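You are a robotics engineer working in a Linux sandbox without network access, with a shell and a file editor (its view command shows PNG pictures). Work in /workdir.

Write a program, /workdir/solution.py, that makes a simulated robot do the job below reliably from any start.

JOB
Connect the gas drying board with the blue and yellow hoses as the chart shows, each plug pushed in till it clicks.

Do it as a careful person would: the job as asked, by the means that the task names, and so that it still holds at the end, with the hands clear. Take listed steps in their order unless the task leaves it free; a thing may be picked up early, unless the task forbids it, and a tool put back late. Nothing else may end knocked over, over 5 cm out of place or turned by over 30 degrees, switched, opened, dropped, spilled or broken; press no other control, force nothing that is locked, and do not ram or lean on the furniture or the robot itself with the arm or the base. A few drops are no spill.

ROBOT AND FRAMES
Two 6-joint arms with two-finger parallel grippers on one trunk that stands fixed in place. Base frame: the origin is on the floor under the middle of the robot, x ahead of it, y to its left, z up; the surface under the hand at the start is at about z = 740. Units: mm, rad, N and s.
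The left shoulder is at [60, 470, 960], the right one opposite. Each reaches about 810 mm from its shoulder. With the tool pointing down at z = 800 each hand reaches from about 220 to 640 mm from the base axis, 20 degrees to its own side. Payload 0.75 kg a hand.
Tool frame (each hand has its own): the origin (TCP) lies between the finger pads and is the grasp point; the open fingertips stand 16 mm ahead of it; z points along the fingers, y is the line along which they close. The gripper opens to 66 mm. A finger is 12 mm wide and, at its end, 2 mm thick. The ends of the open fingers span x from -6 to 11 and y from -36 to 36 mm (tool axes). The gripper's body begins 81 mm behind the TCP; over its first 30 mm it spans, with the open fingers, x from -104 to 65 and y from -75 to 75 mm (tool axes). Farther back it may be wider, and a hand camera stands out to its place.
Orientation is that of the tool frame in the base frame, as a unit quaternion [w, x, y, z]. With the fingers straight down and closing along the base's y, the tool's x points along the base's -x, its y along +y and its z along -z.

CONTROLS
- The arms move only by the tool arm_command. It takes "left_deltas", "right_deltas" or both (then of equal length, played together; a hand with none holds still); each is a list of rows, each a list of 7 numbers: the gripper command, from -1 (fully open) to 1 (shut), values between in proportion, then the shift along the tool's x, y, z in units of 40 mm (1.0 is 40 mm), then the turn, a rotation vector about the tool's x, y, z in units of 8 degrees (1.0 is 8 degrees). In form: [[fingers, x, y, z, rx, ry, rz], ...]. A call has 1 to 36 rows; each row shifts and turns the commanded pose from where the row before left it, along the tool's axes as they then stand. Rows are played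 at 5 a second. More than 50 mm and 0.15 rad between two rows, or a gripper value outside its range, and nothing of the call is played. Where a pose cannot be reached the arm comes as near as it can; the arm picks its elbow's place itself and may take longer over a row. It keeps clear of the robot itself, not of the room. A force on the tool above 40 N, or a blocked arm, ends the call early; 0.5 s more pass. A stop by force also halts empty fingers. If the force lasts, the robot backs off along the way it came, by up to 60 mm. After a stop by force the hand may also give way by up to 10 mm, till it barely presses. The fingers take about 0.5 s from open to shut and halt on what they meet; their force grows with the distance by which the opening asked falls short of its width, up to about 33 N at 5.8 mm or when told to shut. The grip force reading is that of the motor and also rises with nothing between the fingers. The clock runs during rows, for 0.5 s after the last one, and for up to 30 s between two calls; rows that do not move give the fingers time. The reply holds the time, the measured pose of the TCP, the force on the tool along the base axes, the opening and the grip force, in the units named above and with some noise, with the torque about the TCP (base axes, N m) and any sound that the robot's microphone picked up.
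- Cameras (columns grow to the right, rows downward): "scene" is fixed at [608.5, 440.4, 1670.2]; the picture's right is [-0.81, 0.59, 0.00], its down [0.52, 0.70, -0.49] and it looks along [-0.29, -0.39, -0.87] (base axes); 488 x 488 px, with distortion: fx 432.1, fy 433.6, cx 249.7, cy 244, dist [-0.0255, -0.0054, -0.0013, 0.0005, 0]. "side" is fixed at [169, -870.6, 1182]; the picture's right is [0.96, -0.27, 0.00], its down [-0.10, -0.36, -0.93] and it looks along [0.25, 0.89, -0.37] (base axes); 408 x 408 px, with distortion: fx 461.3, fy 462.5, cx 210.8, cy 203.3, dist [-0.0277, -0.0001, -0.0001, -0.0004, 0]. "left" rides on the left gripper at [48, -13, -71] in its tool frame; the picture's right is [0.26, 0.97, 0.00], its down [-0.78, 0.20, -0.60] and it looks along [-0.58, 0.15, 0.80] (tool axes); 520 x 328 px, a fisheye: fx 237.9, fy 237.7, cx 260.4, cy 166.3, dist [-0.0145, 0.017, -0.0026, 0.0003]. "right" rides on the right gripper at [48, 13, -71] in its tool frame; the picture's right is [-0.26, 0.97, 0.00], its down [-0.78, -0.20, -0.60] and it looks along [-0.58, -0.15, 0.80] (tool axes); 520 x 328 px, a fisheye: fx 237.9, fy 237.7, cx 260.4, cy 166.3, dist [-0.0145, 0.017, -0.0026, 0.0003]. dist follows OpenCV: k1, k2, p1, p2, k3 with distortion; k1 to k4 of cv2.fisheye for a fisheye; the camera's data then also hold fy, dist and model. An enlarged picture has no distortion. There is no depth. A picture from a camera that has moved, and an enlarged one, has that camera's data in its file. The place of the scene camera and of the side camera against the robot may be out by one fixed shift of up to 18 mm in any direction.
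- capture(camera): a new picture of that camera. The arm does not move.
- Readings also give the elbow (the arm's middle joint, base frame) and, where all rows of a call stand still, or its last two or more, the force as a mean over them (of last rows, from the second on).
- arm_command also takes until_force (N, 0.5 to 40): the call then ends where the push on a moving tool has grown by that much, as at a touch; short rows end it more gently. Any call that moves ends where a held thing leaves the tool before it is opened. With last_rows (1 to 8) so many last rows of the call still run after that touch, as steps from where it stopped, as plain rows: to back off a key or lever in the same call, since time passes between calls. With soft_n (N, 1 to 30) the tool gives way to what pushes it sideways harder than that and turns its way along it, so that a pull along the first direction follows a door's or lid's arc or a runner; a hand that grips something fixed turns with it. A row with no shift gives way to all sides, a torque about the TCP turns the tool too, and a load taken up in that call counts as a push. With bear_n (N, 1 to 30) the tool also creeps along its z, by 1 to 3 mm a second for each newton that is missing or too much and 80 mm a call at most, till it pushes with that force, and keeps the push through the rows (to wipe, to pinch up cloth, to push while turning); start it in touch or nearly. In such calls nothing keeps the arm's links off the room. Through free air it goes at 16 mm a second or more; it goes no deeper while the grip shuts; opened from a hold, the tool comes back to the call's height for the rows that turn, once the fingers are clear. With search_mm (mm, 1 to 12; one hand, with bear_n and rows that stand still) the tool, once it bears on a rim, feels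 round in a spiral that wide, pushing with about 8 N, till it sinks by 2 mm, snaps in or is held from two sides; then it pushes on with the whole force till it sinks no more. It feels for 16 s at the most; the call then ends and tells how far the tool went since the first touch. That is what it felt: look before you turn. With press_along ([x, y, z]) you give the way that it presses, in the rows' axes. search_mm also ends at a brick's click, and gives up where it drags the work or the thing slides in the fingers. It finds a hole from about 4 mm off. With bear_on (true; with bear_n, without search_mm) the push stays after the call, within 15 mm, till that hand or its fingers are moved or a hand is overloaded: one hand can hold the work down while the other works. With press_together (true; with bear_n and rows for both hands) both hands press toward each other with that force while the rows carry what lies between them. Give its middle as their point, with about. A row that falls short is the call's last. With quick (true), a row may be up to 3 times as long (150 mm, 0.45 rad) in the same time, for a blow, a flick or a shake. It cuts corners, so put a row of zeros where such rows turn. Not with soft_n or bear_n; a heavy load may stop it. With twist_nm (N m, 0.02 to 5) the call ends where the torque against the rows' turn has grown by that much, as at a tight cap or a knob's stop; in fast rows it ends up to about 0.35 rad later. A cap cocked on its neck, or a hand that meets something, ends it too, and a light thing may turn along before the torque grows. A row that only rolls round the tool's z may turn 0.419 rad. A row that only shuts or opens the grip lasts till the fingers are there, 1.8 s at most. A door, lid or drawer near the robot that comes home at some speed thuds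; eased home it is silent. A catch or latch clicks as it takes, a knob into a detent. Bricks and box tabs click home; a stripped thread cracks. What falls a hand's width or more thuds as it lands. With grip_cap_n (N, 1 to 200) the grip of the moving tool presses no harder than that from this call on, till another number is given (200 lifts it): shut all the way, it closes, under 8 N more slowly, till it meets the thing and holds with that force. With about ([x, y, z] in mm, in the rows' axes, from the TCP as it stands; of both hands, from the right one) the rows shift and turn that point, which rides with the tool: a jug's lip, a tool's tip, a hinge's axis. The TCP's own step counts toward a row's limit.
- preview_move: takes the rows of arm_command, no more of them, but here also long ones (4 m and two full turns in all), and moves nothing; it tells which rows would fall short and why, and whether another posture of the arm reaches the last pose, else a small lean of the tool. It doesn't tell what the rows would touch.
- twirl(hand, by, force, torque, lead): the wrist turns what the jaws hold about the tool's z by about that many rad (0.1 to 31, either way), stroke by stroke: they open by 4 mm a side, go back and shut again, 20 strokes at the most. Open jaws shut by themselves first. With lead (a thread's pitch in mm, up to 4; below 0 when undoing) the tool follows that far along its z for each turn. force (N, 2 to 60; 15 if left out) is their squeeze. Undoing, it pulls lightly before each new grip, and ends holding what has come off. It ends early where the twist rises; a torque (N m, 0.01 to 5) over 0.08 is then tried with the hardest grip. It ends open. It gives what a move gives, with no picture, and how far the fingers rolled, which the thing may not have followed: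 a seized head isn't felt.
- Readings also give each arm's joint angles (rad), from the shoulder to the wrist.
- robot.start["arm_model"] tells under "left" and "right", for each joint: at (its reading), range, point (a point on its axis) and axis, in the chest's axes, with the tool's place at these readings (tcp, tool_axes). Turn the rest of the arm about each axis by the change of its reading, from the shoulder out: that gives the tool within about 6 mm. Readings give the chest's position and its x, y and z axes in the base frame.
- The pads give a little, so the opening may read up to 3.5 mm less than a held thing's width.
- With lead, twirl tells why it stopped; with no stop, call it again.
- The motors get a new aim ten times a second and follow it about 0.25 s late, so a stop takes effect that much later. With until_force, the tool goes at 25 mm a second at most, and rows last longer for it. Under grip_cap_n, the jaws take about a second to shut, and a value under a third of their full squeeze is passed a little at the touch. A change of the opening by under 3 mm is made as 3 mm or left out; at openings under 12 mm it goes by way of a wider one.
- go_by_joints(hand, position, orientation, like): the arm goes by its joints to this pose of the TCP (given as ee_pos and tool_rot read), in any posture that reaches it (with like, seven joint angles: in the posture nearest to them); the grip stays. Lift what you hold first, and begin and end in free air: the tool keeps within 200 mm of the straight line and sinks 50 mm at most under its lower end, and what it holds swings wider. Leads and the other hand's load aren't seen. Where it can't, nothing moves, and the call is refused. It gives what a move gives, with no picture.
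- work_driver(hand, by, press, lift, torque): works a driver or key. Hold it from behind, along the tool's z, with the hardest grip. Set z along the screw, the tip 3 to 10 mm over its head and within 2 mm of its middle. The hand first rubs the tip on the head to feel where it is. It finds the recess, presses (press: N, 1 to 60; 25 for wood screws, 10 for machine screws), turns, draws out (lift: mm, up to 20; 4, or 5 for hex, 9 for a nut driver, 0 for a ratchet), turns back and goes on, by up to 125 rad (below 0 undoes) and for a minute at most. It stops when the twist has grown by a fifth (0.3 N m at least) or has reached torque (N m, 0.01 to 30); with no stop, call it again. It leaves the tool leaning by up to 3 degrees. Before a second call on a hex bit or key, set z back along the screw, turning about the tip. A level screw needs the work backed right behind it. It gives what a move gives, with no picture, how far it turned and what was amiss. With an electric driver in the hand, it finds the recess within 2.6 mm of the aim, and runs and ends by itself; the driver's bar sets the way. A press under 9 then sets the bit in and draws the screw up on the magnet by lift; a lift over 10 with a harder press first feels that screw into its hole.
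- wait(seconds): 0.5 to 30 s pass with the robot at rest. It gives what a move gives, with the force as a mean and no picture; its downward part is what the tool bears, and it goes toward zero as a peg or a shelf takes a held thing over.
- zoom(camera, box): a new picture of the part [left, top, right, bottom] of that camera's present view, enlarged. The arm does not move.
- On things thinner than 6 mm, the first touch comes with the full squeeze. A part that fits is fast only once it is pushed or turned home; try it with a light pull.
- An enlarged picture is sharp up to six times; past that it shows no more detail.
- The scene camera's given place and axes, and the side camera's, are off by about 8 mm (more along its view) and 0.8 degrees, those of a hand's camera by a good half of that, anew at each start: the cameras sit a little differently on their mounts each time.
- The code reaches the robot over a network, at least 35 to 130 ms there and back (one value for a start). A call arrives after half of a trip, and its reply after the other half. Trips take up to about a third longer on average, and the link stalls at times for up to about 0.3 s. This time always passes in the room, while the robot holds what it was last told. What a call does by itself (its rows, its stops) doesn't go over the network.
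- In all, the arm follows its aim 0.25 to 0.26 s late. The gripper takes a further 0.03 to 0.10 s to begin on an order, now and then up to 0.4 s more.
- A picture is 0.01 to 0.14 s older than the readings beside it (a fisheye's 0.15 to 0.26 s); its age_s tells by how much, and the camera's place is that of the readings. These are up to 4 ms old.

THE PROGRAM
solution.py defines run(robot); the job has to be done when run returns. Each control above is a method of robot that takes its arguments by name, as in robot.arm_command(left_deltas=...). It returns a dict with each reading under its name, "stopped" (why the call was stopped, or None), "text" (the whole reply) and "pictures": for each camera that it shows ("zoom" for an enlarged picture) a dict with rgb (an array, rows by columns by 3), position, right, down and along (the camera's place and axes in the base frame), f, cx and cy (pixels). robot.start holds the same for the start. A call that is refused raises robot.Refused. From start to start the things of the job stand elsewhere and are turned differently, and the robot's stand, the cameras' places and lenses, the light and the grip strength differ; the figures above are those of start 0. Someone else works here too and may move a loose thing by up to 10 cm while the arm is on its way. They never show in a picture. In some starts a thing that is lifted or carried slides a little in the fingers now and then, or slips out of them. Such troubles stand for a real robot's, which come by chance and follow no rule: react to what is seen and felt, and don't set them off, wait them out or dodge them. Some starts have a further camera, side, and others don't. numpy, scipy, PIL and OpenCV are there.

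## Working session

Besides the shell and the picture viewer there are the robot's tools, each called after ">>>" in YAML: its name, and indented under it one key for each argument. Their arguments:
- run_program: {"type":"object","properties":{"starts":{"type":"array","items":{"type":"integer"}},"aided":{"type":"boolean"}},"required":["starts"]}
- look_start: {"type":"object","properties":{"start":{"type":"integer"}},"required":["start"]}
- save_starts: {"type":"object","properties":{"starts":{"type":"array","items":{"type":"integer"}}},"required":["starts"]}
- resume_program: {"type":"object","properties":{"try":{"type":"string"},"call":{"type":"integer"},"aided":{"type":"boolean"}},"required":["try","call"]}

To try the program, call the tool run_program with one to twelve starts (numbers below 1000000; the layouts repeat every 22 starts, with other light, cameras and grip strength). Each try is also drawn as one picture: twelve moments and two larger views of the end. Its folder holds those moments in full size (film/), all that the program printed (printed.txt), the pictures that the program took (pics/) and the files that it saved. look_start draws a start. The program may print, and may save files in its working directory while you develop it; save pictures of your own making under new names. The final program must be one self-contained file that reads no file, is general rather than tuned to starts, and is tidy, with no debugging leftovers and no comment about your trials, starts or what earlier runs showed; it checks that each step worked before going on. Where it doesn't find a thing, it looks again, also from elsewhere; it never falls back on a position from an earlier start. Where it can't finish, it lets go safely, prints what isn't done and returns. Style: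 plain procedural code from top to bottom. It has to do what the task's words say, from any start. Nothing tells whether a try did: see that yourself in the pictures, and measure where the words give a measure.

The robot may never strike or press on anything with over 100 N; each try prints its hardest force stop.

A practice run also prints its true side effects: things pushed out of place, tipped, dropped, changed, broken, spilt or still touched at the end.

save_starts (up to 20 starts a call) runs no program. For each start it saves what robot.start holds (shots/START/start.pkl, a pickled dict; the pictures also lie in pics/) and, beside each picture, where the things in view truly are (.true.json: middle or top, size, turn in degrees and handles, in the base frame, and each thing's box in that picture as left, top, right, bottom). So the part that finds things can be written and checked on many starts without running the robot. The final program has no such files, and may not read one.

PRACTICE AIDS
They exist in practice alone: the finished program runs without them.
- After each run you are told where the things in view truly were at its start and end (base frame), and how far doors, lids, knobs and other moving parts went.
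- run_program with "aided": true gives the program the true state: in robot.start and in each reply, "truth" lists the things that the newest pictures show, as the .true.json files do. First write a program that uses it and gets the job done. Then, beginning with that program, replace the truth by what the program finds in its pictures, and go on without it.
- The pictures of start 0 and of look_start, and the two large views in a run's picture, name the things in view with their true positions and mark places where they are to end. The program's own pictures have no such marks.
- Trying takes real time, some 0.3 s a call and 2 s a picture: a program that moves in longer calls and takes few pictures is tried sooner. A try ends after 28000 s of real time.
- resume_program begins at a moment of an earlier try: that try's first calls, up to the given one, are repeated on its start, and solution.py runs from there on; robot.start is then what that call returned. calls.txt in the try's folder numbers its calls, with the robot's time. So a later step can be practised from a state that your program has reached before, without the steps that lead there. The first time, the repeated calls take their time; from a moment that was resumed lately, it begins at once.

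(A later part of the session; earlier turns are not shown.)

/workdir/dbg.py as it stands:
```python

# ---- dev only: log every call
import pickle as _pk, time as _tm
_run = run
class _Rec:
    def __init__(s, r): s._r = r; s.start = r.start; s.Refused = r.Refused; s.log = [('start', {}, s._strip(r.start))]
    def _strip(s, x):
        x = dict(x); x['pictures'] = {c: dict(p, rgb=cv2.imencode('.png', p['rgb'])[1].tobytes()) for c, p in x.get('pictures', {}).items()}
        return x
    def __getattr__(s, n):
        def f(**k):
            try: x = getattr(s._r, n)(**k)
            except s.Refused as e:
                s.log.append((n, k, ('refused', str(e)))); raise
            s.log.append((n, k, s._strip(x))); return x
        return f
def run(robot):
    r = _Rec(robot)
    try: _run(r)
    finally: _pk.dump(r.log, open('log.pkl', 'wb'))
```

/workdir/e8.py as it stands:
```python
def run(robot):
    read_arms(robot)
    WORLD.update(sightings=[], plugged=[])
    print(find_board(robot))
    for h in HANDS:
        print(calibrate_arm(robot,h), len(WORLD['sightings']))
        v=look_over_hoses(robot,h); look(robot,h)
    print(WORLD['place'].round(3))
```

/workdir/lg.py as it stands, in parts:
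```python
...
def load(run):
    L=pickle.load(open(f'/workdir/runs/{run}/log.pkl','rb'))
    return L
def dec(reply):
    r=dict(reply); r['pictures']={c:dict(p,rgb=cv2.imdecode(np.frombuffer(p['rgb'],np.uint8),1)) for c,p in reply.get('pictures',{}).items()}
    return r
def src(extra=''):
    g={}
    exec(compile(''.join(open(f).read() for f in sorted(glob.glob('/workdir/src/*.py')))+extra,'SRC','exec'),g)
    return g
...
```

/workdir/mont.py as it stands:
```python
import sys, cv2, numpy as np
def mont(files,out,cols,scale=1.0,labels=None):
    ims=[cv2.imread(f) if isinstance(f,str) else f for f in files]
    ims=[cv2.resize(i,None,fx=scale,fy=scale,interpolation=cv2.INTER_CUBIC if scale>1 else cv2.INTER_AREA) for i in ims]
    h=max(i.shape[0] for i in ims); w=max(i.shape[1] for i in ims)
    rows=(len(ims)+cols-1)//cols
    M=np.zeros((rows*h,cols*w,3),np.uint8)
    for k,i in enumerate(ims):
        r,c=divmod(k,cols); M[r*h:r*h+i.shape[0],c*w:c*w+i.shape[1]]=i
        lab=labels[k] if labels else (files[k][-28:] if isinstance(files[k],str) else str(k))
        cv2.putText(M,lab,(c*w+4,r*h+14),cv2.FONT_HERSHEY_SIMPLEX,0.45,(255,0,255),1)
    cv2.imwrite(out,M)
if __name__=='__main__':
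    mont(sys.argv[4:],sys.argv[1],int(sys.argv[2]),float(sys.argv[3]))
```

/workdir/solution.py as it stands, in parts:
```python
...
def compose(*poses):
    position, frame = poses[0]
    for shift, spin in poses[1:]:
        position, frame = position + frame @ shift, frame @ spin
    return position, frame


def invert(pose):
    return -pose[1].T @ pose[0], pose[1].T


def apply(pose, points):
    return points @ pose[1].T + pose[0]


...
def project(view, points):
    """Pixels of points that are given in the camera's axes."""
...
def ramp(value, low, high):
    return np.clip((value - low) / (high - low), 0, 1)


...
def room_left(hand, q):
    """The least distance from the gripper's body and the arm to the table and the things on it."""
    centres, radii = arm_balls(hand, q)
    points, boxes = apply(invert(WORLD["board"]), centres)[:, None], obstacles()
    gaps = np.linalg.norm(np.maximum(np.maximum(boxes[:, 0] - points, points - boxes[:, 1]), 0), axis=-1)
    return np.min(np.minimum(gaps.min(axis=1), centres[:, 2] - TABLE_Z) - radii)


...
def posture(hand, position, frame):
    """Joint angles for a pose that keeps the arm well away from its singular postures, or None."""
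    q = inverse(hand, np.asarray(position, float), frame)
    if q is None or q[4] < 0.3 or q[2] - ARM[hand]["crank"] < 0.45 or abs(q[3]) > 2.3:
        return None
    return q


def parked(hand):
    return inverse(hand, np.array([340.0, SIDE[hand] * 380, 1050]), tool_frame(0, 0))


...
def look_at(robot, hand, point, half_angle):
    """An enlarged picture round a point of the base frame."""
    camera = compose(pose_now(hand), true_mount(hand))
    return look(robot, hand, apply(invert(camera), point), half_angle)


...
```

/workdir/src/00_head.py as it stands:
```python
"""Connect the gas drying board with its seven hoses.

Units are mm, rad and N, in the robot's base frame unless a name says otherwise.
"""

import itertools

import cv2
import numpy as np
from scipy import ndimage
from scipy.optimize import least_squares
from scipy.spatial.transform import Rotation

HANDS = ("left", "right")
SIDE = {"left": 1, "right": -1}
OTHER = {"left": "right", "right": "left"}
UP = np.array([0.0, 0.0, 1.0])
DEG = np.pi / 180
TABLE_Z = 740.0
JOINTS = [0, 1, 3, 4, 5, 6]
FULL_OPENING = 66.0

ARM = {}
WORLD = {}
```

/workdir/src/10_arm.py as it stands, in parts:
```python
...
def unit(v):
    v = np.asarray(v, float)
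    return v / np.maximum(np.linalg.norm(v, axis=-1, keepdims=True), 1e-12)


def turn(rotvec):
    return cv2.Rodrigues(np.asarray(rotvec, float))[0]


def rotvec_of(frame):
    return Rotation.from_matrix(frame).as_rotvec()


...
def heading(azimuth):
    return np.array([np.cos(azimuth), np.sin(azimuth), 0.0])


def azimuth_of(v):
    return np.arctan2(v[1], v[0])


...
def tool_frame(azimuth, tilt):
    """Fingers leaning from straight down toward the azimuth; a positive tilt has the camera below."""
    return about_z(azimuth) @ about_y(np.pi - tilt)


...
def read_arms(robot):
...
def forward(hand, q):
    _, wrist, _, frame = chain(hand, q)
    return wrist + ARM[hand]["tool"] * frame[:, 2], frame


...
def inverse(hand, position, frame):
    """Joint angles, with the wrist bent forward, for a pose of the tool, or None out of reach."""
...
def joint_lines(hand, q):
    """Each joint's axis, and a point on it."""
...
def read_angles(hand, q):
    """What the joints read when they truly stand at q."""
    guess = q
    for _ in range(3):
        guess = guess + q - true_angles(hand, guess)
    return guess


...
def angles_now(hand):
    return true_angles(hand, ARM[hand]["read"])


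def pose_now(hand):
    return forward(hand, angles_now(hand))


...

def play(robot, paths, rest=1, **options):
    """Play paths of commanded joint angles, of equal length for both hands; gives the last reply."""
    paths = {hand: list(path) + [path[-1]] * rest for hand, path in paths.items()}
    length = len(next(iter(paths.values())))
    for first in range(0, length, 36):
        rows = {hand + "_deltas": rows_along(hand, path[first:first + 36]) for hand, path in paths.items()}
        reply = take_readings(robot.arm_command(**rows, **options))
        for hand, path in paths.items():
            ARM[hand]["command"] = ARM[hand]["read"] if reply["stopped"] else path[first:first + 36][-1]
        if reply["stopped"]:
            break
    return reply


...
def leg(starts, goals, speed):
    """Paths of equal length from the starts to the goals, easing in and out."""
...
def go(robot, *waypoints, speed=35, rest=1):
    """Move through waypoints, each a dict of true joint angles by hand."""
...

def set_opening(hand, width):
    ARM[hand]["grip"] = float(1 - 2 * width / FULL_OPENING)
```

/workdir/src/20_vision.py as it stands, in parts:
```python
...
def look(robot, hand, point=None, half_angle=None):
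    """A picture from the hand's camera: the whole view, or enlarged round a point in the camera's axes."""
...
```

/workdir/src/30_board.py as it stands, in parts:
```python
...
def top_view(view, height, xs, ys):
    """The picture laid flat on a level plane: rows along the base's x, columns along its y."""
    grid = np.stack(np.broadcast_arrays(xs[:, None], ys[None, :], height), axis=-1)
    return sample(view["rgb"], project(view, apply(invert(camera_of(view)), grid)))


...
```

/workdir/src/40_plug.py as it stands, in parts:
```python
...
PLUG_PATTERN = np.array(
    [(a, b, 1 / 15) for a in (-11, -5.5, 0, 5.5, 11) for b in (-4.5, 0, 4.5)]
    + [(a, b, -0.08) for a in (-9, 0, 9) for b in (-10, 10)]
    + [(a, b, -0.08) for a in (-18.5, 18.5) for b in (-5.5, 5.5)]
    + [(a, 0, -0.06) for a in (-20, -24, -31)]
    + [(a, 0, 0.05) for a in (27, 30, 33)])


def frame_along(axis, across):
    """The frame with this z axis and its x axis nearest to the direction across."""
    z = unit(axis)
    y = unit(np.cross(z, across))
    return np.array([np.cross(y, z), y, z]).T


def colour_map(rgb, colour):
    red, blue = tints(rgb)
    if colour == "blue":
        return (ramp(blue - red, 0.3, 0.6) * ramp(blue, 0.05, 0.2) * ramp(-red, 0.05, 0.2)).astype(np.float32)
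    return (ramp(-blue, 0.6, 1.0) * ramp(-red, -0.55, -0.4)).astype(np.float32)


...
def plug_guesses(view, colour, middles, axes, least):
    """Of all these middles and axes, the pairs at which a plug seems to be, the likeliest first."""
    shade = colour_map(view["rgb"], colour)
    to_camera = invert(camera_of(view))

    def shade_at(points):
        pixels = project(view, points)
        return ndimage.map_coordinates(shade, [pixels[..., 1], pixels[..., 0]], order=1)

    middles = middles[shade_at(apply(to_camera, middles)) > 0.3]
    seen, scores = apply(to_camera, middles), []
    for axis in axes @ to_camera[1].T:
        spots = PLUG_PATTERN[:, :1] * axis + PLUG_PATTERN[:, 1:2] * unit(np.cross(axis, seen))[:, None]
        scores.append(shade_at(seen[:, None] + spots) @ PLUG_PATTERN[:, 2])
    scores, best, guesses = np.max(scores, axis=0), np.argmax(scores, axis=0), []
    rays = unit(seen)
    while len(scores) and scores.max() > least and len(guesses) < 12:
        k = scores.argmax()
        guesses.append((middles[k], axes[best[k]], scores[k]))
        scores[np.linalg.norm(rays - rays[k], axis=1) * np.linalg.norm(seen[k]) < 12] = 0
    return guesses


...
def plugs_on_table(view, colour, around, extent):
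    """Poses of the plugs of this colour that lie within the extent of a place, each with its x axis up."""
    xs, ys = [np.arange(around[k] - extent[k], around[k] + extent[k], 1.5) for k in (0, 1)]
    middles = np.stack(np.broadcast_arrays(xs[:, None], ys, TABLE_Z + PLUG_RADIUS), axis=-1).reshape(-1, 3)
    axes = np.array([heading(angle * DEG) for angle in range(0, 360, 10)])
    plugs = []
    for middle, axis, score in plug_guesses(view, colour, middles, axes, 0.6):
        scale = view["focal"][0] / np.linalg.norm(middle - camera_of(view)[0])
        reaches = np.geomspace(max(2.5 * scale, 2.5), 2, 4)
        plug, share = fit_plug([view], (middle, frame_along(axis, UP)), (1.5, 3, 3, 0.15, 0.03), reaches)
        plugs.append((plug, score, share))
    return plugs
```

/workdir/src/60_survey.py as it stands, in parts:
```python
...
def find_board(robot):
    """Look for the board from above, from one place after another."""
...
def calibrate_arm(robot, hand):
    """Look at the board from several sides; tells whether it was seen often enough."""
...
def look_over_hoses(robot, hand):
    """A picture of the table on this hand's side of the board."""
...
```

>>> run_program:
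  starts: [6,7,9,12,16,17,18,19]

```text
start 6: the program ran to its end; ended at 52 s after 34 calls; force stops 0; side effects: none; picture: runs/015_start6/film.png
truly, at the start (base frame, mm): blue gas hose middle [304.0, 395.0, 743.0]; blue hose plug middle [298.0, 297.0, 747.0], turned -176.0 degrees; blue hose plug middle [337.0, 302.0, 747.0], turned 13.0 degrees; blue gas hose middle [365.0, -312.0, 743.0]; blue hose plug middle [335.0, -218.0, 747.0], turned 9.0 degrees; blue hose plug middle [375.0, -214.0, 747.0], turned -177.0 degrees; blue gas hose middle [538.0, 365.0, 746.0]; blue hose plug middle [504.0, 278.0, 747.0], turned -28.0 degrees; blue hose plug middle [531.0, 271.0, 748.0], turned -18.0 degrees; blue gas hose middle [513.0, -328.0, 743.0]; blue hose plug middle [497.0, -231.0, 747.0], turned 1.0 degrees; blue hose plug middle [537.0, -233.0, 747.0], turned 174.0 degrees; blue gas hose middle [579.0, 392.0, 743.0]; blue hose plug middle [557.0, 296.0, 747.0], turned 175.0 degrees; blue hose plug middle [597.0, 295.0, 747.0], turned 3.0 degrees; yellow gas hose middle [429.0, 361.0, 743.0]
truly, at the end (base frame, mm): blue gas hose middle [304.0, 395.0, 743.0]; blue hose plug middle [298.0, 297.0, 747.0], turned -176.0 degrees; blue hose plug middle [337.0, 302.0, 747.0], turned 13.0 degrees; blue gas hose middle [365.0, -312.0, 743.0]; blue hose plug middle [335.0, -218.0, 747.0], turned 9.0 degrees; blue hose plug middle [375.0, -214.0, 747.0], turned -177.0 degrees; blue gas hose middle [538.0, 365.0, 746.0]; blue hose plug middle [504.0, 278.0, 747.0], turned -28.0 degrees; blue hose plug middle [531.0, 271.0, 748.0], turned -18.0 degrees; blue gas hose middle [513.0, -328.0, 743.0]; blue hose plug middle [497.0, -231.0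, 747.0], turned 1.0 degrees; blue hose plug middle [537.0, -233.0, 747.0], turned 174.0 degrees; blue gas hose middle [579.0, 392.0, 743.0]; blue hose plug middle [557.0, 296.0, 747.0], turned 175.0 degrees; blue hose plug middle [597.0, 295.0, 747.0], turned 3.0 degrees; yellow gas hose middle [429.0, 361.0, 743.0]
True
True 7
True 13
[ 4.39165e+02  9.65900e+00 -8.00000e-03]

start 7: the program ran to its end; ended at 57 s after 34 calls; force stops 0; side effects: none; picture: runs/015_start7/film.png
truly, at the start (base frame, mm): blue gas hose middle [307.0, 450.0, 743.0]; blue hose plug middle [254.0, 365.0, 747.0], turned -16.0 degrees; blue hose plug middle [293.0, 354.0, 747.0], turned -19.0 degrees; blue gas hose middle [332.0, -249.0, 745.0]; blue hose plug middle [276.0, -165.0, 747.0], turned 22.0 degrees; blue hose plug middle [312.0, -157.0, 747.0], turned 24.0 degrees; blue gas hose middle [469.0, 487.0, 743.0]; blue hose plug middle [444.0, 392.0, 747.0], turned 172.0 degrees; blue hose plug middle [484.0, 390.0, 747.0], turned 1.0 degrees; blue gas hose middle [475.0, -238.0, 743.0]; blue hose plug middle [439.0, -147.0, 747.0], turned 13.0 degrees; blue hose plug middle [478.0, -140.0, 747.0], turned -173.0 degrees; blue gas hose middle [615.0, 493.0, 743.0]; blue hose plug middle [590.0, 397.0, 747.0], turned 172.0 degrees; blue hose plug middle [630.0, 395.0, 747.0], turned 2.0 degrees; yellow gas hose middle [410.0, 489.0, 745.0]
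truly, at the end (base frame, mm): blue gas hose middle [307.0, 450.0, 743.0]; blue hose plug middle [254.0, 365.0, 747.0], turned -16.0 degrees; blue hose plug middle [293.0, 354.0, 747.0], turned -19.0 degrees; blue gas hose middle [332.0, -249.0, 745.0]; blue hose plug middle [276.0, -165.0, 747.0], turned 22.0 degrees; blue hose plug middle [312.0, -157.0, 747.0], turned 24.0 degrees; blue gas hose middle [469.0, 487.0, 743.0]; blue hose plug middle [444.0, 392.0, 747.0], turned 172.0 degrees; blue hose plug middle [484.0, 390.0, 747.0], turned 1.0 degrees; blue gas hose middle [475.0, -238.0, 743.0]; blue hose plug middle [439.0, -147.0, 747.0], turned 13.0 degrees; blue hose plug middle [478.0, -140.0, 747.0], turned -173.0 degrees; blue gas hose middle [615.0, 493.0, 743.0]; blue hose plug middle [590.0, 397.0, 747.0], turned 172.0 degrees; blue hose plug middle [630.0, 395.0, 747.0], turned 2.0 degrees; yellow gas hose middle [410.0, 489.0, 745.0]
True
True 7
True 13
[ 3.80427e+02  1.28911e+02 -3.50000e-02]

start 9: the program ran to its end; ended at 53 s after 34 calls; force stops 0; side effects: none; picture: runs/015_start9/film.png
truly, at the start (base frame, mm): blue gas hose middle [308.0, 336.0, 743.0]; blue hose plug middle [261.0, 249.0, 747.0], turned 159.0 degrees; blue hose plug middle [299.0, 238.0, 747.0], turned -8.0 degrees; blue gas hose middle [316.0, -364.0, 743.0]; blue hose plug middle [260.0, -284.0, 747.0], turned 26.0 degrees; blue hose plug middle [297.0, -268.0, 747.0], turned -160.0 degrees; blue gas hose middle [445.0, 356.0, 743.0]; blue hose plug middle [450.0, 258.0, 747.0], turned -170.0 degrees; blue hose plug middle [489.0, 268.0, 747.0], turned 19.0 degrees; blue gas hose middle [477.0, -383.0, 743.0]; blue hose plug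 middle [463.0, -286.0, 747.0], turned -1.0 degrees; blue hose plug middle [503.0, -289.0, 747.0], turned 173.0 degrees; blue gas hose middle [542.0, 329.0, 743.0]; blue hose plug middle [562.0, 233.0, 747.0], turned -161.0 degrees; blue hose plug middle [599.0, 248.0, 747.0], turned 28.0 degrees; yellow gas hose middle [371.0, 359.0, 755.0]
truly, at the end (base frame, mm): blue gas hose middle [308.0, 336.0, 743.0]; blue hose plug middle [261.0, 249.0, 747.0], turned 159.0 degrees; blue hose plug middle [299.0, 238.0, 747.0], turned -8.0 degrees; blue gas hose middle [316.0, -364.0, 743.0]; blue hose plug middle [260.0, -284.0, 747.0], turned 26.0 degrees; blue hose plug middle [297.0, -268.0, 747.0], turned -160.0 degrees; blue gas hose middle [445.0, 356.0, 743.0]; blue hose plug middle [450.0, 258.0, 747.0], turned -170.0 degrees; blue hose plug middle [489.0, 268.0, 747.0], turned 19.0 degrees; blue gas hose middle [477.0, -383.0, 743.0]; blue hose plug middle [463.0, -286.0, 747.0], turned -1.0 degrees; blue hose plug middle [503.0, -289.0, 747.0], turned 173.0 degrees; blue gas hose middle [542.0, 329.0, 743.0]; blue hose plug middle [562.0, 233.0, 747.0], turned -161.0 degrees; blue hose plug middle [599.0, 248.0, 747.0], turned 28.0 degrees; yellow gas hose middle [371.0, 359.0, 755.0]
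True
True 7
True 13
[ 3.54117e+02 -2.04720e+01  3.10000e-02]

start 12: the program ran to its end; ended at 55 s after 34 calls; force stops 0; side effects: none; picture: runs/015_start12/film.png
truly, at the start (base frame, mm): blue gas hose middle [327.0, 285.0, 743.0]; blue hose plug middle [315.0, 188.0, 747.0], turned 180.0 degrees; blue hose plug middle [355.0, 191.0, 747.0], turned 9.0 degrees; blue gas hose middle [348.0, -348.0, 743.0]; blue hose plug middle [303.0, -260.0, 747.0], turned -169.0 degrees; blue hose plug middle [347.0, -249.0, 747.0], turned -174.0 degrees; blue gas hose middle [525.0, 324.0, 745.0]; blue hose plug middle [502.0, 229.0, 747.0], turned -11.0 degrees; blue hose plug middle [539.0, 228.0, 747.0], turned -3.0 degrees; blue gas hose middle [465.0, -354.0, 743.0]; blue hose plug middle [507.0, -265.0, 747.0], turned -34.0 degrees; blue hose plug middle [539.0, -289.0, 747.0], turned 140.0 degrees; blue gas hose middle [664.0, 342.0, 743.0]; blue hose plug middle [603.0, 265.0, 747.0], turned 148.0 degrees; blue hose plug middle [638.0, 247.0, 747.0], turned -23.0 degrees; yellow gas hose middle [484.0, 303.0, 743.0]
truly, at the end (base frame, mm): blue gas hose middle [327.0, 285.0, 743.0]; blue hose plug middle [315.0, 188.0, 747.0], turned 180.0 degrees; blue hose plug middle [355.0, 191.0, 747.0], turned 9.0 degrees; blue gas hose middle [348.0, -348.0, 743.0]; blue hose plug middle [303.0, -260.0, 747.0], turned -169.0 degrees; blue hose plug middle [347.0, -249.0, 747.0], turned -174.0 degrees; blue gas hose middle [525.0, 324.0, 745.0]; blue hose plug middle [502.0, 229.0, 747.0], turned -11.0 degrees; blue hose plug middle [539.0, 228.0, 747.0], turned -3.0 degrees; blue gas hose middle [465.0, -354.0, 743.0]; blue hose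 plug middle [507.0, -265.0, 747.0], turned -34.0 degrees; blue hose plug middle [539.0, -289.0, 747.0], turned 140.0 degrees; blue gas hose middle [664.0, 342.0, 743.0]; blue hose plug middle [603.0, 265.0, 747.0], turned 148.0 degrees; blue hose plug middle [638.0, 247.0, 747.0], turned -23.0 degrees; yellow gas hose middle [484.0, 303.0, 743.0]
True
True 7
True 13
[ 4.4027e+02 -3.5728e+01 -3.4000e-02]

start 16: the program ran to its end; ended at 52 s after 34 calls; force stops 0; side effects: none; picture: runs/015_start16/film.png
truly, at the start (base frame, mm): blue gas hose middle [312.0, 290.0, 743.0]; blue hose plug middle [259.0, 207.0, 747.0], turned 154.0 degrees; blue hose plug middle [297.0, 193.0, 747.0], turned -16.0 degrees; blue gas hose middle [277.0, -362.0, 744.0]; blue hose plug middle [267.0, -263.0, 747.0], turned -3.0 degrees; blue hose plug middle [290.0, -268.0, 747.0], turned 2.0 degrees; blue gas hose middle [450.0, 330.0, 745.0]; blue hose plug middle [448.0, 233.0, 747.0], turned -171.0 degrees; blue hose plug middle [484.0, 238.0, 747.0], turned -169.0 degrees; blue gas hose middle [502.0, -348.0, 743.0]; blue hose plug middle [468.0, -256.0, 747.0], turned 11.0 degrees; blue hose plug middle [508.0, -250.0, 747.0], turned -175.0 degrees; blue gas hose middle [588.0, 362.0, 743.0]; blue hose plug middle [545.0, 274.0, 747.0], turned 161.0 degrees; blue hose plug middle [584.0, 264.0, 747.0], turned -10.0 degrees; yellow gas hose middle [401.0, 339.0, 744.0]
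truly, at the end (base frame, mm): blue gas hose middle [312.0, 290.0, 743.0]; blue hose plug middle [259.0, 207.0, 747.0], turned 154.0 degrees; blue hose plug middle [297.0, 193.0, 747.0], turned -16.0 degrees; blue gas hose middle [277.0, -362.0, 744.0]; blue hose plug middle [267.0, -263.0, 747.0], turned -3.0 degrees; blue hose plug middle [290.0, -268.0, 747.0], turned 2.0 degrees; blue gas hose middle [450.0, 330.0, 745.0]; blue hose plug middle [448.0, 233.0, 747.0], turned -171.0 degrees; blue hose plug middle [484.0, 238.0, 747.0], turned -169.0 degrees; blue gas hose middle [502.0, -348.0, 743.0]; blue hose plug middle [468.0, -256.0, 747.0], turned 11.0 degrees; blue hose plug middle [508.0, -250.0, 747.0], turned -175.0 degrees; blue gas hose middle [588.0, 362.0, 743.0]; blue hose plug middle [545.0, 274.0, 747.0], turned 161.0 degrees; blue hose plug middle [584.0, 264.0, 747.0], turned -10.0 degrees; yellow gas hose middle [401.0, 339.0, 744.0]
True
True 7
True 13
[ 3.95668e+02 -2.59470e+01  4.70000e-02]

start 17: the program ran to its end; ended at 56 s after 34 calls; force stops 0; side effects: none; picture: runs/015_start17/film.png
truly, at the start (base frame, mm): blue gas hose middle [448.0, 497.0, 745.0]; blue hose plug middle [438.0, 399.0, 747.0], turned -174.0 degrees; blue hose plug middle [479.0, 404.0, 747.0], turned -171.0 degrees; blue gas hose middle [374.0, -267.0, 743.0]; blue hose plug middle [348.0, -173.0, 747.0], turned 5.0 degrees; blue hose plug middle [388.0, -169.0, 747.0], turned 6.0 degrees; blue gas hose middle [561.0, 437.0, 743.0]; blue hose plug middle [549.0, 339.0, 747.0], turned -180.0 degrees; blue hose plug middle [589.0, 343.0, 747.0], turned 10.0 degrees; blue gas hose middle [588.0, -270.0, 743.0]; blue hose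 plug middle [587.0, -172.0, 747.0], turned -8.0 degrees; blue hose plug middle [627.0, -180.0, 747.0], turned 165.0 degrees; blue gas hose middle [688.0, 443.0, 743.0]; blue hose plug middle [659.0, 349.0, 747.0], turned 170.0 degrees; blue hose plug middle [699.0, 345.0, 747.0], turned -1.0 degrees; yellow gas hose middle [475.0, 413.0, 743.0]
truly, at the end (base frame, mm): blue gas hose middle [448.0, 497.0, 745.0]; blue hose plug middle [438.0, 399.0, 747.0], turned -174.0 degrees; blue hose plug middle [479.0, 404.0, 747.0], turned -171.0 degrees; blue gas hose middle [374.0, -267.0, 743.0]; blue hose plug middle [348.0, -173.0, 747.0], turned 5.0 degrees; blue hose plug middle [388.0, -169.0, 747.0], turned 6.0 degrees; blue gas hose middle [561.0, 437.0, 743.0]; blue hose plug middle [549.0, 339.0, 747.0], turned -180.0 degrees; blue hose plug middle [589.0, 343.0, 747.0], turned 10.0 degrees; blue gas hose middle [588.0, -270.0, 743.0]; blue hose plug middle [587.0, -172.0, 747.0], turned -8.0 degrees; blue hose plug middle [627.0, -180.0, 747.0], turned 165.0 degrees; blue gas hose middle [688.0, 443.0, 743.0]; blue hose plug middle [659.0, 349.0, 747.0], turned 170.0 degrees; blue hose plug middle [699.0, 345.0, 747.0], turned -1.0 degrees; yellow gas hose middle [475.0, 413.0, 743.0]
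True
True 7
True 13
[ 4.62546e+02  8.09970e+01 -2.72000e-01]

start 18: the program ran to its end; ended at 52 s after 34 calls; force stops 0; side effects: none; picture: runs/015_start18/film.png
truly, at the start (base frame, mm): blue gas hose middle [311.0, 341.0, 743.0]; blue hose plug middle [263.0, 255.0, 747.0], turned 158.0 degrees; blue hose plug middle [301.0, 243.0, 747.0], turned -13.0 degrees; blue gas hose middle [302.0, -371.0, 743.0]; blue hose plug middle [268.0, -279.0, 747.0], turned 12.0 degrees; blue hose plug middle [307.0, -273.0, 747.0], turned -174.0 degrees; blue gas hose middle [435.0, 369.0, 744.0]; blue hose plug middle [440.0, 273.0, 747.0], turned 12.0 degrees; blue hose plug middle [474.0, 277.0, 747.0], turned 13.0 degrees; blue gas hose middle [445.0, -363.0, 743.0]; blue hose plug middle [457.0, -263.0, 747.0], turned -12.0 degrees; blue hose plug middle [493.0, -281.0, 747.0], turned 163.0 degrees; blue gas hose middle [608.0, 339.0, 743.0]; blue hose plug middle [556.0, 256.0, 747.0], turned 155.0 degrees; blue hose plug middle [593.0, 242.0, 747.0], turned -16.0 degrees; yellow gas hose middle [384.0, 369.0, 744.0]
truly, at the end (base frame, mm): blue gas hose middle [311.0, 341.0, 743.0]; blue hose plug middle [263.0, 255.0, 747.0], turned 158.0 degrees; blue hose plug middle [301.0, 243.0, 747.0], turned -13.0 degrees; blue gas hose middle [302.0, -371.0, 743.0]; blue hose plug middle [268.0, -279.0, 747.0], turned 12.0 degrees; blue hose plug middle [307.0, -273.0, 747.0], turned -174.0 degrees; blue gas hose middle [435.0, 369.0, 744.0]; blue hose plug middle [440.0, 273.0, 747.0], turned 12.0 degrees; blue hose plug middle [474.0, 277.0, 747.0], turned 13.0 degrees; blue gas hose middle [445.0, -363.0, 743.0]; blue hose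 plug middle [457.0, -263.0, 747.0], turned -12.0 degrees; blue hose plug middle [493.0, -281.0, 747.0], turned 163.0 degrees; blue gas hose middle [608.0, 339.0, 743.0]; blue hose plug middle [556.0, 256.0, 747.0], turned 155.0 degrees; blue hose plug middle [593.0, 242.0, 747.0], turned -16.0 degrees; yellow gas hose middle [384.0, 369.0, 744.0]
True
True 7
True 13
[ 3.64678e+02 -1.48030e+01  1.31000e-01]

start 19: the program ran to its end; ended at 57 s after 34 calls; force stops 0; side effects: none; picture: runs/015_start19/film.png
truly, at the start (base frame, mm): blue gas hose middle [384.0, 444.0, 743.0]; blue hose plug middle [371.0, 347.0, 747.0], turned 180.0 degrees; blue hose plug middle [411.0, 349.0, 747.0], turned 9.0 degrees; blue gas hose middle [383.0, -258.0, 743.0]; blue hose plug middle [354.0, -164.0, 747.0], turned 8.0 degrees; blue hose plug middle [394.0, -161.0, 747.0], turned -178.0 degrees; blue gas hose middle [525.0, 464.0, 745.0]; blue hose plug middle [538.0, 364.0, 747.0], turned 15.0 degrees; blue hose plug middle [567.0, 379.0, 747.0], turned 14.0 degrees; blue gas hose middle [529.0, -279.0, 743.0]; blue hose plug middle [538.0, -181.0, 747.0], turned -13.0 degrees; blue hose plug middle [576.0, -192.0, 747.0], turned 160.0 degrees; blue gas hose middle [603.0, 455.0, 743.0]; blue hose plug middle [627.0, 359.0, 747.0], turned -158.0 degrees; blue hose plug middle [662.0, 377.0, 747.0], turned 28.0 degrees; yellow gas hose middle [484.0, 441.0, 743.0]
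truly, at the end (base frame, mm): blue gas hose middle [384.0, 444.0, 743.0]; blue hose plug middle [371.0, 347.0, 747.0], turned 180.0 degrees; blue hose plug middle [411.0, 349.0, 747.0], turned 9.0 degrees; blue gas hose middle [383.0, -258.0, 743.0]; blue hose plug middle [354.0, -164.0, 747.0], turned 8.0 degrees; blue hose plug middle [394.0, -161.0, 747.0], turned -178.0 degrees; blue gas hose middle [525.0, 464.0, 745.0]; blue hose plug middle [538.0, 364.0, 747.0], turned 15.0 degrees; blue hose plug middle [567.0, 379.0, 747.0], turned 14.0 degrees; blue gas hose middle [529.0, -279.0, 743.0]; blue hose plug middle [538.0, -181.0, 747.0], turned -13.0 degrees; blue hose plug middle [576.0, -192.0, 747.0], turned 160.0 degrees; blue gas hose middle [603.0, 455.0, 743.0]; blue hose plug middle [627.0, 359.0, 747.0], turned -158.0 degrees; blue hose plug middle [662.0, 377.0, 747.0], turned 28.0 degrees; yellow gas hose middle [484.0, 441.0, 743.0]
True
True 7
True 13
[4.62292e+02 9.21390e+01 1.50000e-01]
```

```bash
cd /workdir
cat >> lg.py <<'E'
class End(Exception): pass
class Replay:
    class Refused(Exception): pass
    def __init__(s,run,upto=None): s.L=load(run); s.start=dec(s.L[0][2]); s.i=0; s.upto=upto or len(s.L)-1
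    def __getattr__(s,n):
        def f(**k):
            if s.i>=s.upto: raise End('end of log')
            s.i+=1; m,kk,r=s.L[s.i]
            if m!=n: raise End(f'call {s.i}: log has {m}, program asks {n}')
            if isinstance(r,tuple): raise s.Refused(r[1])
            return dec(r)
        return f
E
cat > t9.py <<'E'
import lg, numpy as np, time, sys, pickle, cv2, json
from mont import mont
np.set_printoptions(suppress=True,linewidth=200,precision=2)
G=lg.src(); globals().update({k:v for k,v in G.items() if not k.startswith('__')})
ims=[];lab=[];keep=[]
for s in (6,7,9,12,16,17,18,19):
    robot=lg.Replay(f'015_start{s}'); read_arms(robot); WORLD.update(sightings=[],plugged=[]); find_board(robot); V={}
    for h in HANDS: calibrate_arm(robot,h); V[h]=look_over_hoses(robot,h); look(robot,h)
    T=np.array([t['centre'] for t in json.load(open(f'shots/{s}/pics/000_scene.true.json'))['things'] if 'plug' in t['name']])
    for h in HANDS:
        v=V[h]; mid=WORLD['board'][0]+[60,SIDE[h]*320,0]; t=time.time()
        P={c:plugs_on_table(v,c,mid,(280,150)) for c in('blue','yellow')}; t=time.time()-t
        e=np.array([p[0]-T[np.argmin(np.linalg.norm(T-p[0],axis=1))] for p,_,_ in P['blue']]); 
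        print(s,h,len(P['blue']),len(P['yellow']),np.median(e,axis=0),'score',round(min(p[1] for c in P for p in P[c]),2),'share',round(min(p[2] for c in P for p in P[c]),2),round(t,1))
        xs=np.arange(mid[0]-260,mid[0]+240,1.); ys=np.arange(mid[1]-120,mid[1]+140,1.) if h=='left' else np.arange(mid[1]-140,mid[1]+120,1.)
        im=top_view(v,745,xs,ys).astype(np.uint8)[:,:,::-1].copy()
        for c in P:
            for p,_,_ in P[c]:
                a=p[0]; b=p[0]-26*p[1][:,2]; cv2.line(im,(int(a[1]-ys[0]),int(a[0]-xs[0])),(int(b[1]-ys[0]),int(b[0]-xs[0])),(0,0,255),1)
        ims.append(im[::-1,::-1]); lab.append(f'{s}{h[0]}')
mont(ims,'v/a.png',8,0.95,lab)
E
python3 t9.py
```

```text
6 left 6 2 [ 6.33 -3.51 -0.14] score 0.74 share 0.41 0.2
6 right 4 2 [-0.02 -7.76 -0.16] score 0.89 share 0.57 0.1
7 left 6 2 [-9.47  3.16 -0.14] score 1.05 share 0.54 0.4
7 right 4 2 [-8.25 -3.64 -0.11] score 0.92 share 0.48 0.2
9 left 6 3 [ 4.49 -4.06 -0.07] score 0.65 share 0.33 0.2
9 right 4 2 [-4.39 -7.01 -0.07] score 0.98 share 0.53 0.2
12 left 6 2 [ 5.71  1.98 -0.1 ] score 1.0 share 0.51 0.3
12 right 4 2 [ 5.79 -1.49 -0.16] score 0.99 share 0.55 0.2
16 left 6 2 [ 2.7   0.28 -0.14] score 0.91 share 0.53 0.2
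16 right 4 2 [ 3.63 -4.57 -0.14] score 0.93 share 0.45 0.1
17 left 6 2 [-0.69  3.57 -0.05] score 0.99 share 0.56 0.2
17 right 4 2 [ 2.45 -1.99 -0.09] score 0.92 share 0.56 0.2
18 left 6 2 [ 3.32  1.02 -0.06] score 0.97 share 0.47 0.2
18 right 4 2 [ 4.31 -3.3  -0.11] score 0.96 share 0.53 0.1
19 left 6 2 [-5.37  6.62 -0.14] score 0.99 share 0.53 0.2
19 right 4 2 [ 0.3   1.97 -0.1 ] score 1.01 share 0.55 0.4
```

View /workdir/v/a.png

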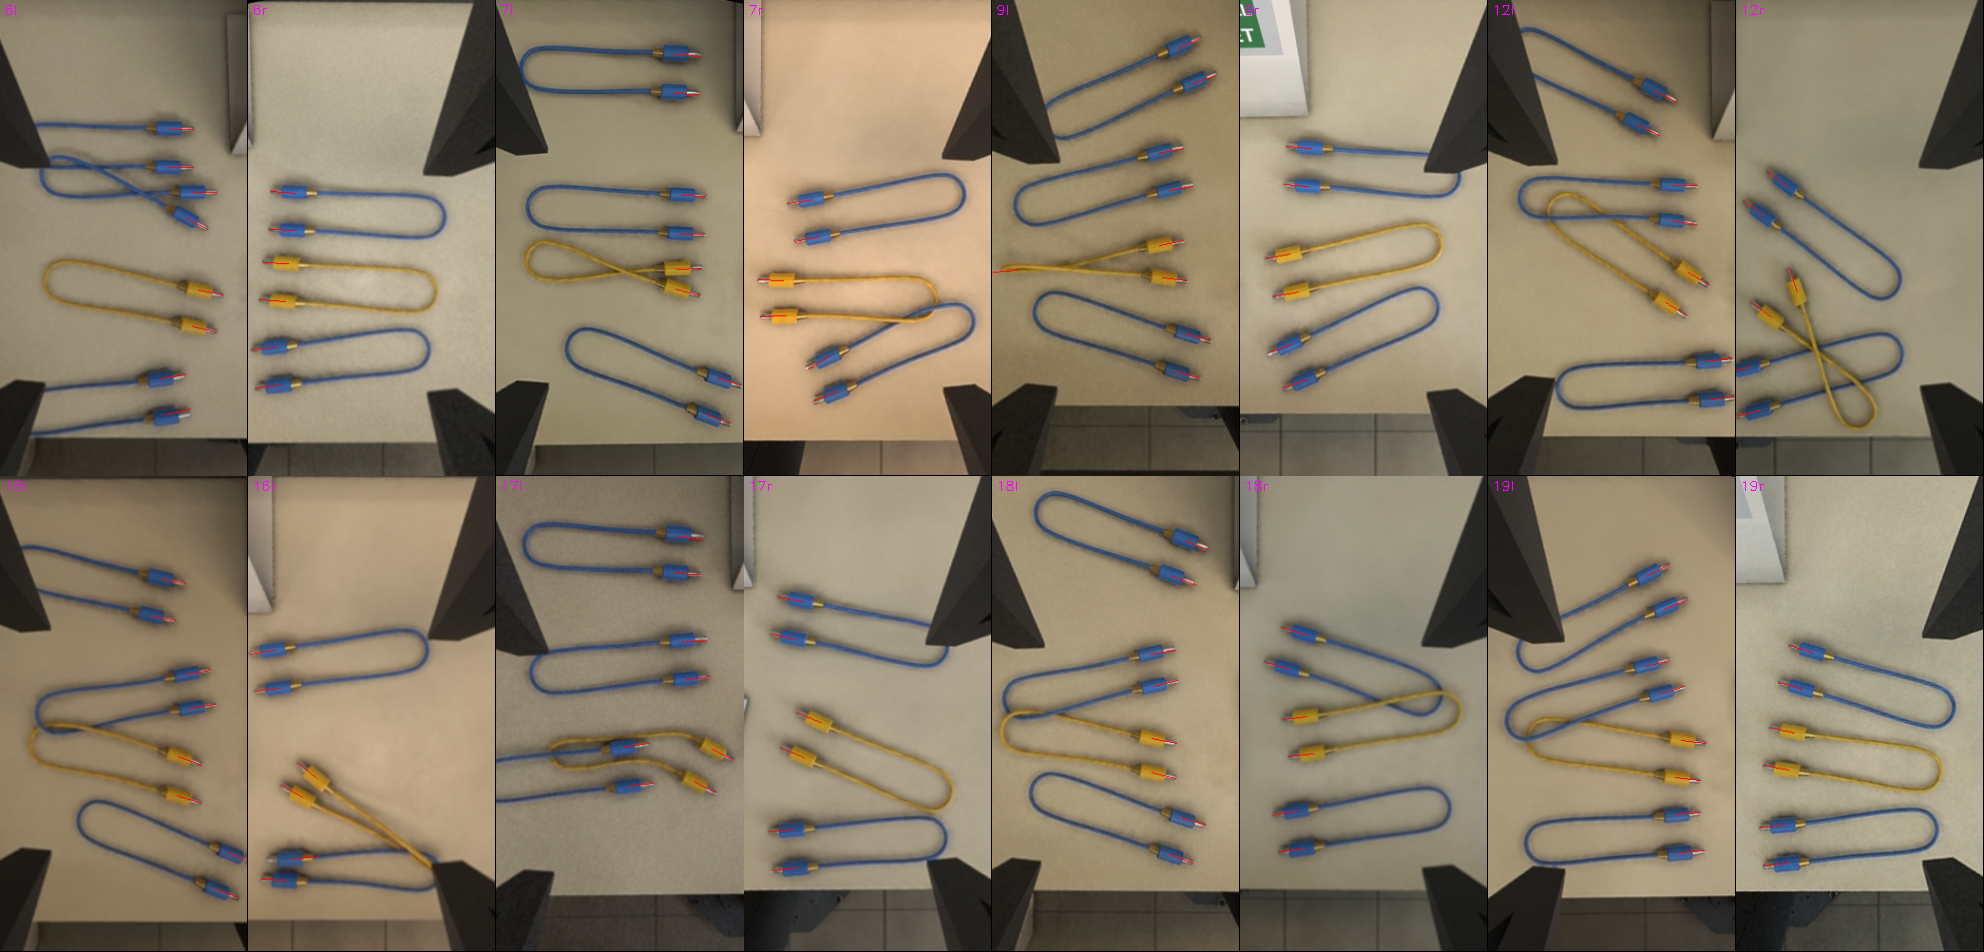

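```bash
cd /workdir; python3 - <<'E'
p='/workdir/src/40_plug.py'; s=open(p).read()
s=s.replace('''    + [(a, 0, 0.05) for a in (27, 30, 33)])
''','''    + [(a, 0, 0.05) for a in (27, 30, 33)])
BRASS_PATTERN = np.array([(a, 0, 0.08) for a in (17, 20)] + [(a, 0, -0.06) for a in (-18, -21, -24)])
''')
s=s.replace('''    return (ramp(-blue, 0.6, 1.0) * ramp(-red, -0.55, -0.4)).astype(np.float32)
''','''    if colour == "brass":
        return ramp(-blue, 0.35, 0.6) * ramp(red, 0.05, 0.15)
    return ramp(-blue, 0.6, 1.0) * ramp(-red, -0.55, -0.4)
''').replace("return (ramp(blue - red, 0.3, 0.6) * ramp(blue, 0.05, 0.2) * ramp(-red, 0.05, 0.2)).astype(np.float32)","return ramp(blue - red, 0.3, 0.6) * ramp(blue, 0.05, 0.2) * ramp(-red, 0.05, 0.2)")
s=s.replace('''    shade = colour_map(view["rgb"], colour)
''','''    shade, brass = colour_map(view["rgb"], colour), colour_map(view["rgb"], "brass")
''').replace('''    def shade_at(points):
        pixels = project(view, points)
        return ndimage.map_coordinates(shade, [pixels[..., 1], pixels[..., 0]], order=1)

    middles = middles[shade_at(apply(to_camera, middles)) > 0.3]
''','''    def value_at(image, points):
        pixels = project(view, points)
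        return ndimage.map_coordinates(image, [pixels[..., 1], pixels[..., 0]], order=1)

    middles = middles[value_at(shade, apply(to_camera, middles)) > 0.3]
''').replace('''        spots = PLUG_PATTERN[:, :1] * axis + PLUG_PATTERN[:, 1:2] * unit(np.cross(axis, seen))[:, None]
        scores.append(shade_at(seen[:, None] + spots) @ PLUG_PATTERN[:, 2])
''','''        across = unit(np.cross(axis, seen))[:, None]
        scores.append(sum(value_at(image, seen[:, None] + spots[:, :1] * axis + spots[:, 1:2] * across) @ spots[:, 2]
                          for image, spots in ((shade, PLUG_PATTERN), (brass, BRASS_PATTERN))))
''').replace('axes, 0.6):','axes, 0.75):')
open(p,'w').write(s)

p='/workdir/src/10_arm.py'; s=open(p).read()
s=s.replace('''            ARM[hand]["command"] = ARM[hand]["read"] if reply["stopped"] else path[first:first + 36][-1]
''','''            ARM[hand]["command"] = command_after(hand, path[first:first + 36], reply)
''').replace('''def play(robot''','''def command_after(hand, path, reply):
    """The commanded joint angles once the rows along this path have been played or stopped."""
    if "commanded pose is now the measured" in reply["text"]:
        return ARM[hand]["read"]
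    if not reply["stopped"]:
        return path[-1]
    way = np.vstack([np.linspace(a, b, 10) for a, b in zip([ARM[hand]["command"]] + path, path)])
    here = forward(hand, ARM[hand]["read"])[0]
    return min(way, key=lambda q: np.linalg.norm(forward(hand, q)[0] - here))


def play(robot''')
s=s.replace('''def set_opening(hand, width):
    ARM[hand]["grip"] = float(1 - 2 * width / FULL_OPENING)
''','''def set_opening(hand, width):
    ARM[hand]["grip"] = float(1 - 2 * width / FULL_OPENING)


def grip(robot, hand, width):
    set_opening(hand, width)
    return play(robot, {hand: [ARM[hand]["command"]]}, rest=3)


# A joint that turns back first sticks for about twice this angle, so fine moves never turn one back.
STICKING = np.array([4, 11, 6, 7, 5, 7]) / 1000


def jacobian(hand, point):
    """How a point that rides with the tool shifts, and how the tool turns, with each joint."""
    axes, points = joint_lines(hand, angles_now(hand))
    return np.r_[np.cross(axes, point - points).T, axes.T]


def line_up(robot, hand, pose, direction, run_up=15.0):
    """Arrive at a pose with every joint turning the way it has to for going on in this direction."""
    goal = inverse(hand, *pose)
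    stroke = goal - inverse(hand, pose[0] - run_up * direction, pose[1])
    ARM[hand]["way"] = np.where(stroke < 0, -1, 1)
    stroke = ARM[hand]["way"] * np.maximum(np.abs(stroke), 3 * STICKING)
    go(robot, {hand: goal - stroke}, rest=0) if np.abs(goal - angles_now(hand)).max() > 0.3 else None
    ahead = read_angles(hand, goal)
    start = leg({hand: ARM[hand]["command"]}, {hand: ahead - stroke}, 25)[hand]
    return play(robot, {hand: start + [ahead - share * stroke for share in (1, 0.65, 0.35, 0.12, 0)]})


def fine_step(hand, point, shift, spin, direction, strictness=0.4):
    """Joint steps, none of them backward, that shift a point; it matters less along the direction."""
    weights = np.zeros((6, 6))
    weights[:3, :3] = np.eye(3) - (1 - strictness) * np.outer(direction, direction)
    weights[3:, 3:] = 25 * np.eye(3)
    slopes = weights @ jacobian(hand, point) * ARM[hand]["way"]
    return ARM[hand]["way"] * nnls(np.r_[slopes, 6 * np.eye(6)], np.r_[weights @ np.r_[shift, spin], np.zeros(6)])[0]


def steer(robot, hand, point, goal, frame, direction, tolerance):
    """Bring a point of the tool to a goal a little way on in the direction; gives how far off it ends."""
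    for attempt in range(6):
        tool = pose_now(hand)
        shift = goal - apply(tool, point)
        aside = np.linalg.norm(shift - (shift @ direction) * direction)
        step = fine_step(hand, apply(tool, point), shift, rotvec_of(frame @ tool[1].T), direction)
        if attempt == 5 or (aside < tolerance and shift @ direction < 1.2) or np.abs(step).max() < 4e-4:
            return aside
        count = int(np.linalg.norm(shift) / 5) + 1
        play(robot, {hand: ARM[hand]["command"] + np.outer(np.arange(1, count + 1) / count, step)})


def feel(robot, hand, point, direction, distance, force):
    """Go on straight in the direction until the tool is pushed back; tells whether it was."""
    step = fine_step(hand, apply(pose_now(hand), point), distance * direction, np.zeros(3), direction, 1)
    count = int(np.ceil(distance / 2))
    path = ARM[hand]["command"] + np.outer(np.arange(1, count + 1) / count, step)
    return bool(play(robot, {hand: path}, until_force=force)["stopped"])
''')
s=s.replace('''    go(robot, {hand: goal - stroke}, rest=0) if np.abs(goal - angles_now(hand)).max() > 0.3 else None
''','')
open(p,'w').write(s)
p='/workdir/src/00_head.py'; s=open(p).read()
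s=s.replace('import least_squares','import least_squares, nnls'); open(p,'w').write(s)
E
cat > src/70_pick.py <<'E'
# ---------------------------------------------------------------- taking plugs

# A held plug points 55 degrees from the fingers toward the camera, which then sees its nose.
GRIP_TILT = 55 * DEG
GRIP_AXIS = -np.array([np.sin(GRIP_TILT), 0, np.cos(GRIP_TILT)])
GRIP = np.array([2.0, 0, 8.5]) - 3 * GRIP_AXIS, frame_along(GRIP_AXIS, [0, 0, -1])


def grasp_pose(middle, axis, across):
    """The tool's pose for holding a plug, with the hand on the side that across points to."""
    return compose((middle, frame_along(axis, across)), invert(GRIP))


def table_grasps(hand, plug):
    """Ways to take a lying plug as (cost, twist, lean), the straightest first."""
    grasps = []
    for twist, lean in itertools.product(np.arange(-30, 31, 5) * DEG, np.arange(-20, 21, 5) * DEG):
        position, frame = table_grasp(plug, twist, lean)
        low, high = posture(hand, position, frame), posture(hand, position + 70 * UP, frame)
        if low is not None and high is not None and room_left(hand, low) > 0:
            grasps.append((np.hypot(twist, 0.8 * lean), twist, lean))
    return sorted(grasps)


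def table_grasp(plug, twist, lean):
    axis = heading(azimuth_of(plug[1][:, 2]) + twist)
    return grasp_pose(plug[0], axis, turn(lean * axis) @ UP)


def see_again(robot, hand, plug, colour, extent):
    """The plug of this colour that lies nearest to where one was seen, or None."""
    view = look_at(robot, hand, plug[0], 0.45)
    found = [pose for pose, _, _ in plugs_on_table(view, colour, plug[0], (extent, extent))]
    return min(found, key=lambda pose: np.linalg.norm(pose[0] - plug[0]), default=None)


def holds_plug(hand):
    return 10.5 < ARM[hand]["width"] < 15.5


def pick_up(robot, hand, plug, colour):
    """Take a plug from the table; tells whether it is in the fingers."""
    set_opening(hand, 32)
    for height, extent in ((65, 30), (22, 12)):
        grasps = table_grasps(hand, plug)
        if not grasps:
            return False
        position, frame = table_grasp(plug, *grasps[0][1:])
        if height > 50:
            go(robot, {hand: inverse(hand, position + height * UP, frame)})
        else:
            line_up(robot, hand, (position + height * UP, frame), -UP)
        plug = see_again(robot, hand, plug, colour, extent)
        if plug is None:
            return False
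    frame = table_grasp(plug, *grasps[0][1:])[1]
    steer(robot, hand, GRIP[0], plug[0] + 10 * UP, frame, -UP, 0.8)
    feel(robot, hand, GRIP[0], -UP, 24, 5)
    grip(robot, hand, 0)
    return holds_plug(hand)


E
cat > e9.py <<'E'
def snap(robot,p=None,cams=('scene','side')):
    for c in cams:
        if c in robot.start['pictures']: robot.capture(camera=c)
def run(robot):
    read_arms(robot)
    WORLD.update(sightings=[], plugged=[])
    find_board(robot); P={}
    for h in HANDS:
        calibrate_arm(robot,h)
        v=look_over_hoses(robot,h); P[h]={c:plugs_on_table(v,c,WORLD['board'][0]+[60,SIDE[h]*320,0],(280,150)) for c in('blue','yellow')}
    for h,c in (('left','blue'),('right','yellow')):
        o=OTHER[h]; s=SIDE[h]
        plug=min((p[0] for p in P[h][c]),key=lambda p:p[0][0])
        ok=pick_up(robot,h,plug,c); print(ok,ARM[h]['width'],pose_now(h)[0].round(1),ARM[h]['force'])
        p,f=pose_now(h)
        go(robot,{h:inverse(h,p+40*UP,f)},speed=15)
        look_at(robot,h,apply(pose_now(h),GRIP[0]),0.4)
        hoist=inverse(h,np.array([min(p[0],400),p[1],1190]),f)
        go(robot,{h:inverse(h,p+150*UP,f)},{h:hoist},speed=25); snap(robot)
        D=np.array([370,WORLD['board'][0][1]*0.5+s*30,1190]); az=-s*45*DEG
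        go(robot,{h:inverse(h,D-50*heading(az),tool_frame(az,GRIP_TILT))},speed=20)
        look_at(robot,h,apply(pose_now(h),GRIP[0]),0.4)
        set_opening(o,40)
        az=s*35*DEG; E=D-240*UP
        go(robot,{o:inverse(o,E-110*heading(az),tool_frame(az,GRIP_TILT))}); snap(robot)
        for i in range(4): look(robot,o); robot.wait(seconds=0.5)
        go(robot,{o:parked(o)})
        go(robot,{h:hoist},{h:inverse(h,p+[0,s*60,150],f)},{h:inverse(h,p+8*UP,f)},speed=25); grip(robot,h,30); go(robot,{h:inverse(h,p+150*UP,f)},{h:parked(h)})
E
cat src/*.py e9.py dbg.py > solution.py; python3 t9.py | awk '{print $1,$2,$3,$4,$(NF-3)}' | tr '\n' ';'; python3 - <<'E'
import lg
G=lg.src(open('/workdir/e9.py').read())
class R(lg.Replay):
    pass
import numpy as np
robot=lg.Replay('015_start6'); G['read_arms'](robot); G['WORLD'].update(sightings=[],plugged=[]); G['find_board'](robot)
for h in G['HANDS']:
    G['calibrate_arm'](robot,h); v=G['look_over_hoses'](robot,h); G['look'](robot,h)
    for p in G['plugs_on_table'](v,'blue',G['WORLD']['board'][0]+[60,G['SIDE'][h]*320,0],(280,150)): print(h,p[0][0].round(),np.round(G['table_grasps'](h,p[0])[:1],2))
E
```

```text
6 left 6 2 0.88;6 right 4 2 1.04;7 left 6 2 1.19;7 right 4 2 1.05;9 left 6 3 0.79;9 right 4 2 1.09;12 left 6 2 1.16;12 right 4 2 1.1;16 left 6 2 1.07;16 right 4 2 1.09;17 left 6 2 1.11;17 right 4 2 1.08;18 left 6 2 1.1;18 right 4 2 1.01;19 left 6 2 1.13;19 right 4 2 1.07;left [511. 275. 747.] [[0. 0. 0.]]
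left [604. 292. 747.] [[0. 0. 0.]]
left [537. 268. 747.] [[0. 0. 0.]]
left [563. 293. 747.] [[0. 0. 0.]]
left [342. 301. 747.] [[0. 0. 0.]]
left [302. 295. 747.] [[0. 0. 0.]]
right [ 335. -225.  747.] [[0. 0. 0.]]
right [ 537. -241.  747.] [[0. 0. 0.]]
right [ 375. -221.  747.] [[0. 0. 0.]]
right [ 497. -239.  747.] [[0. 0. 0.]]
```

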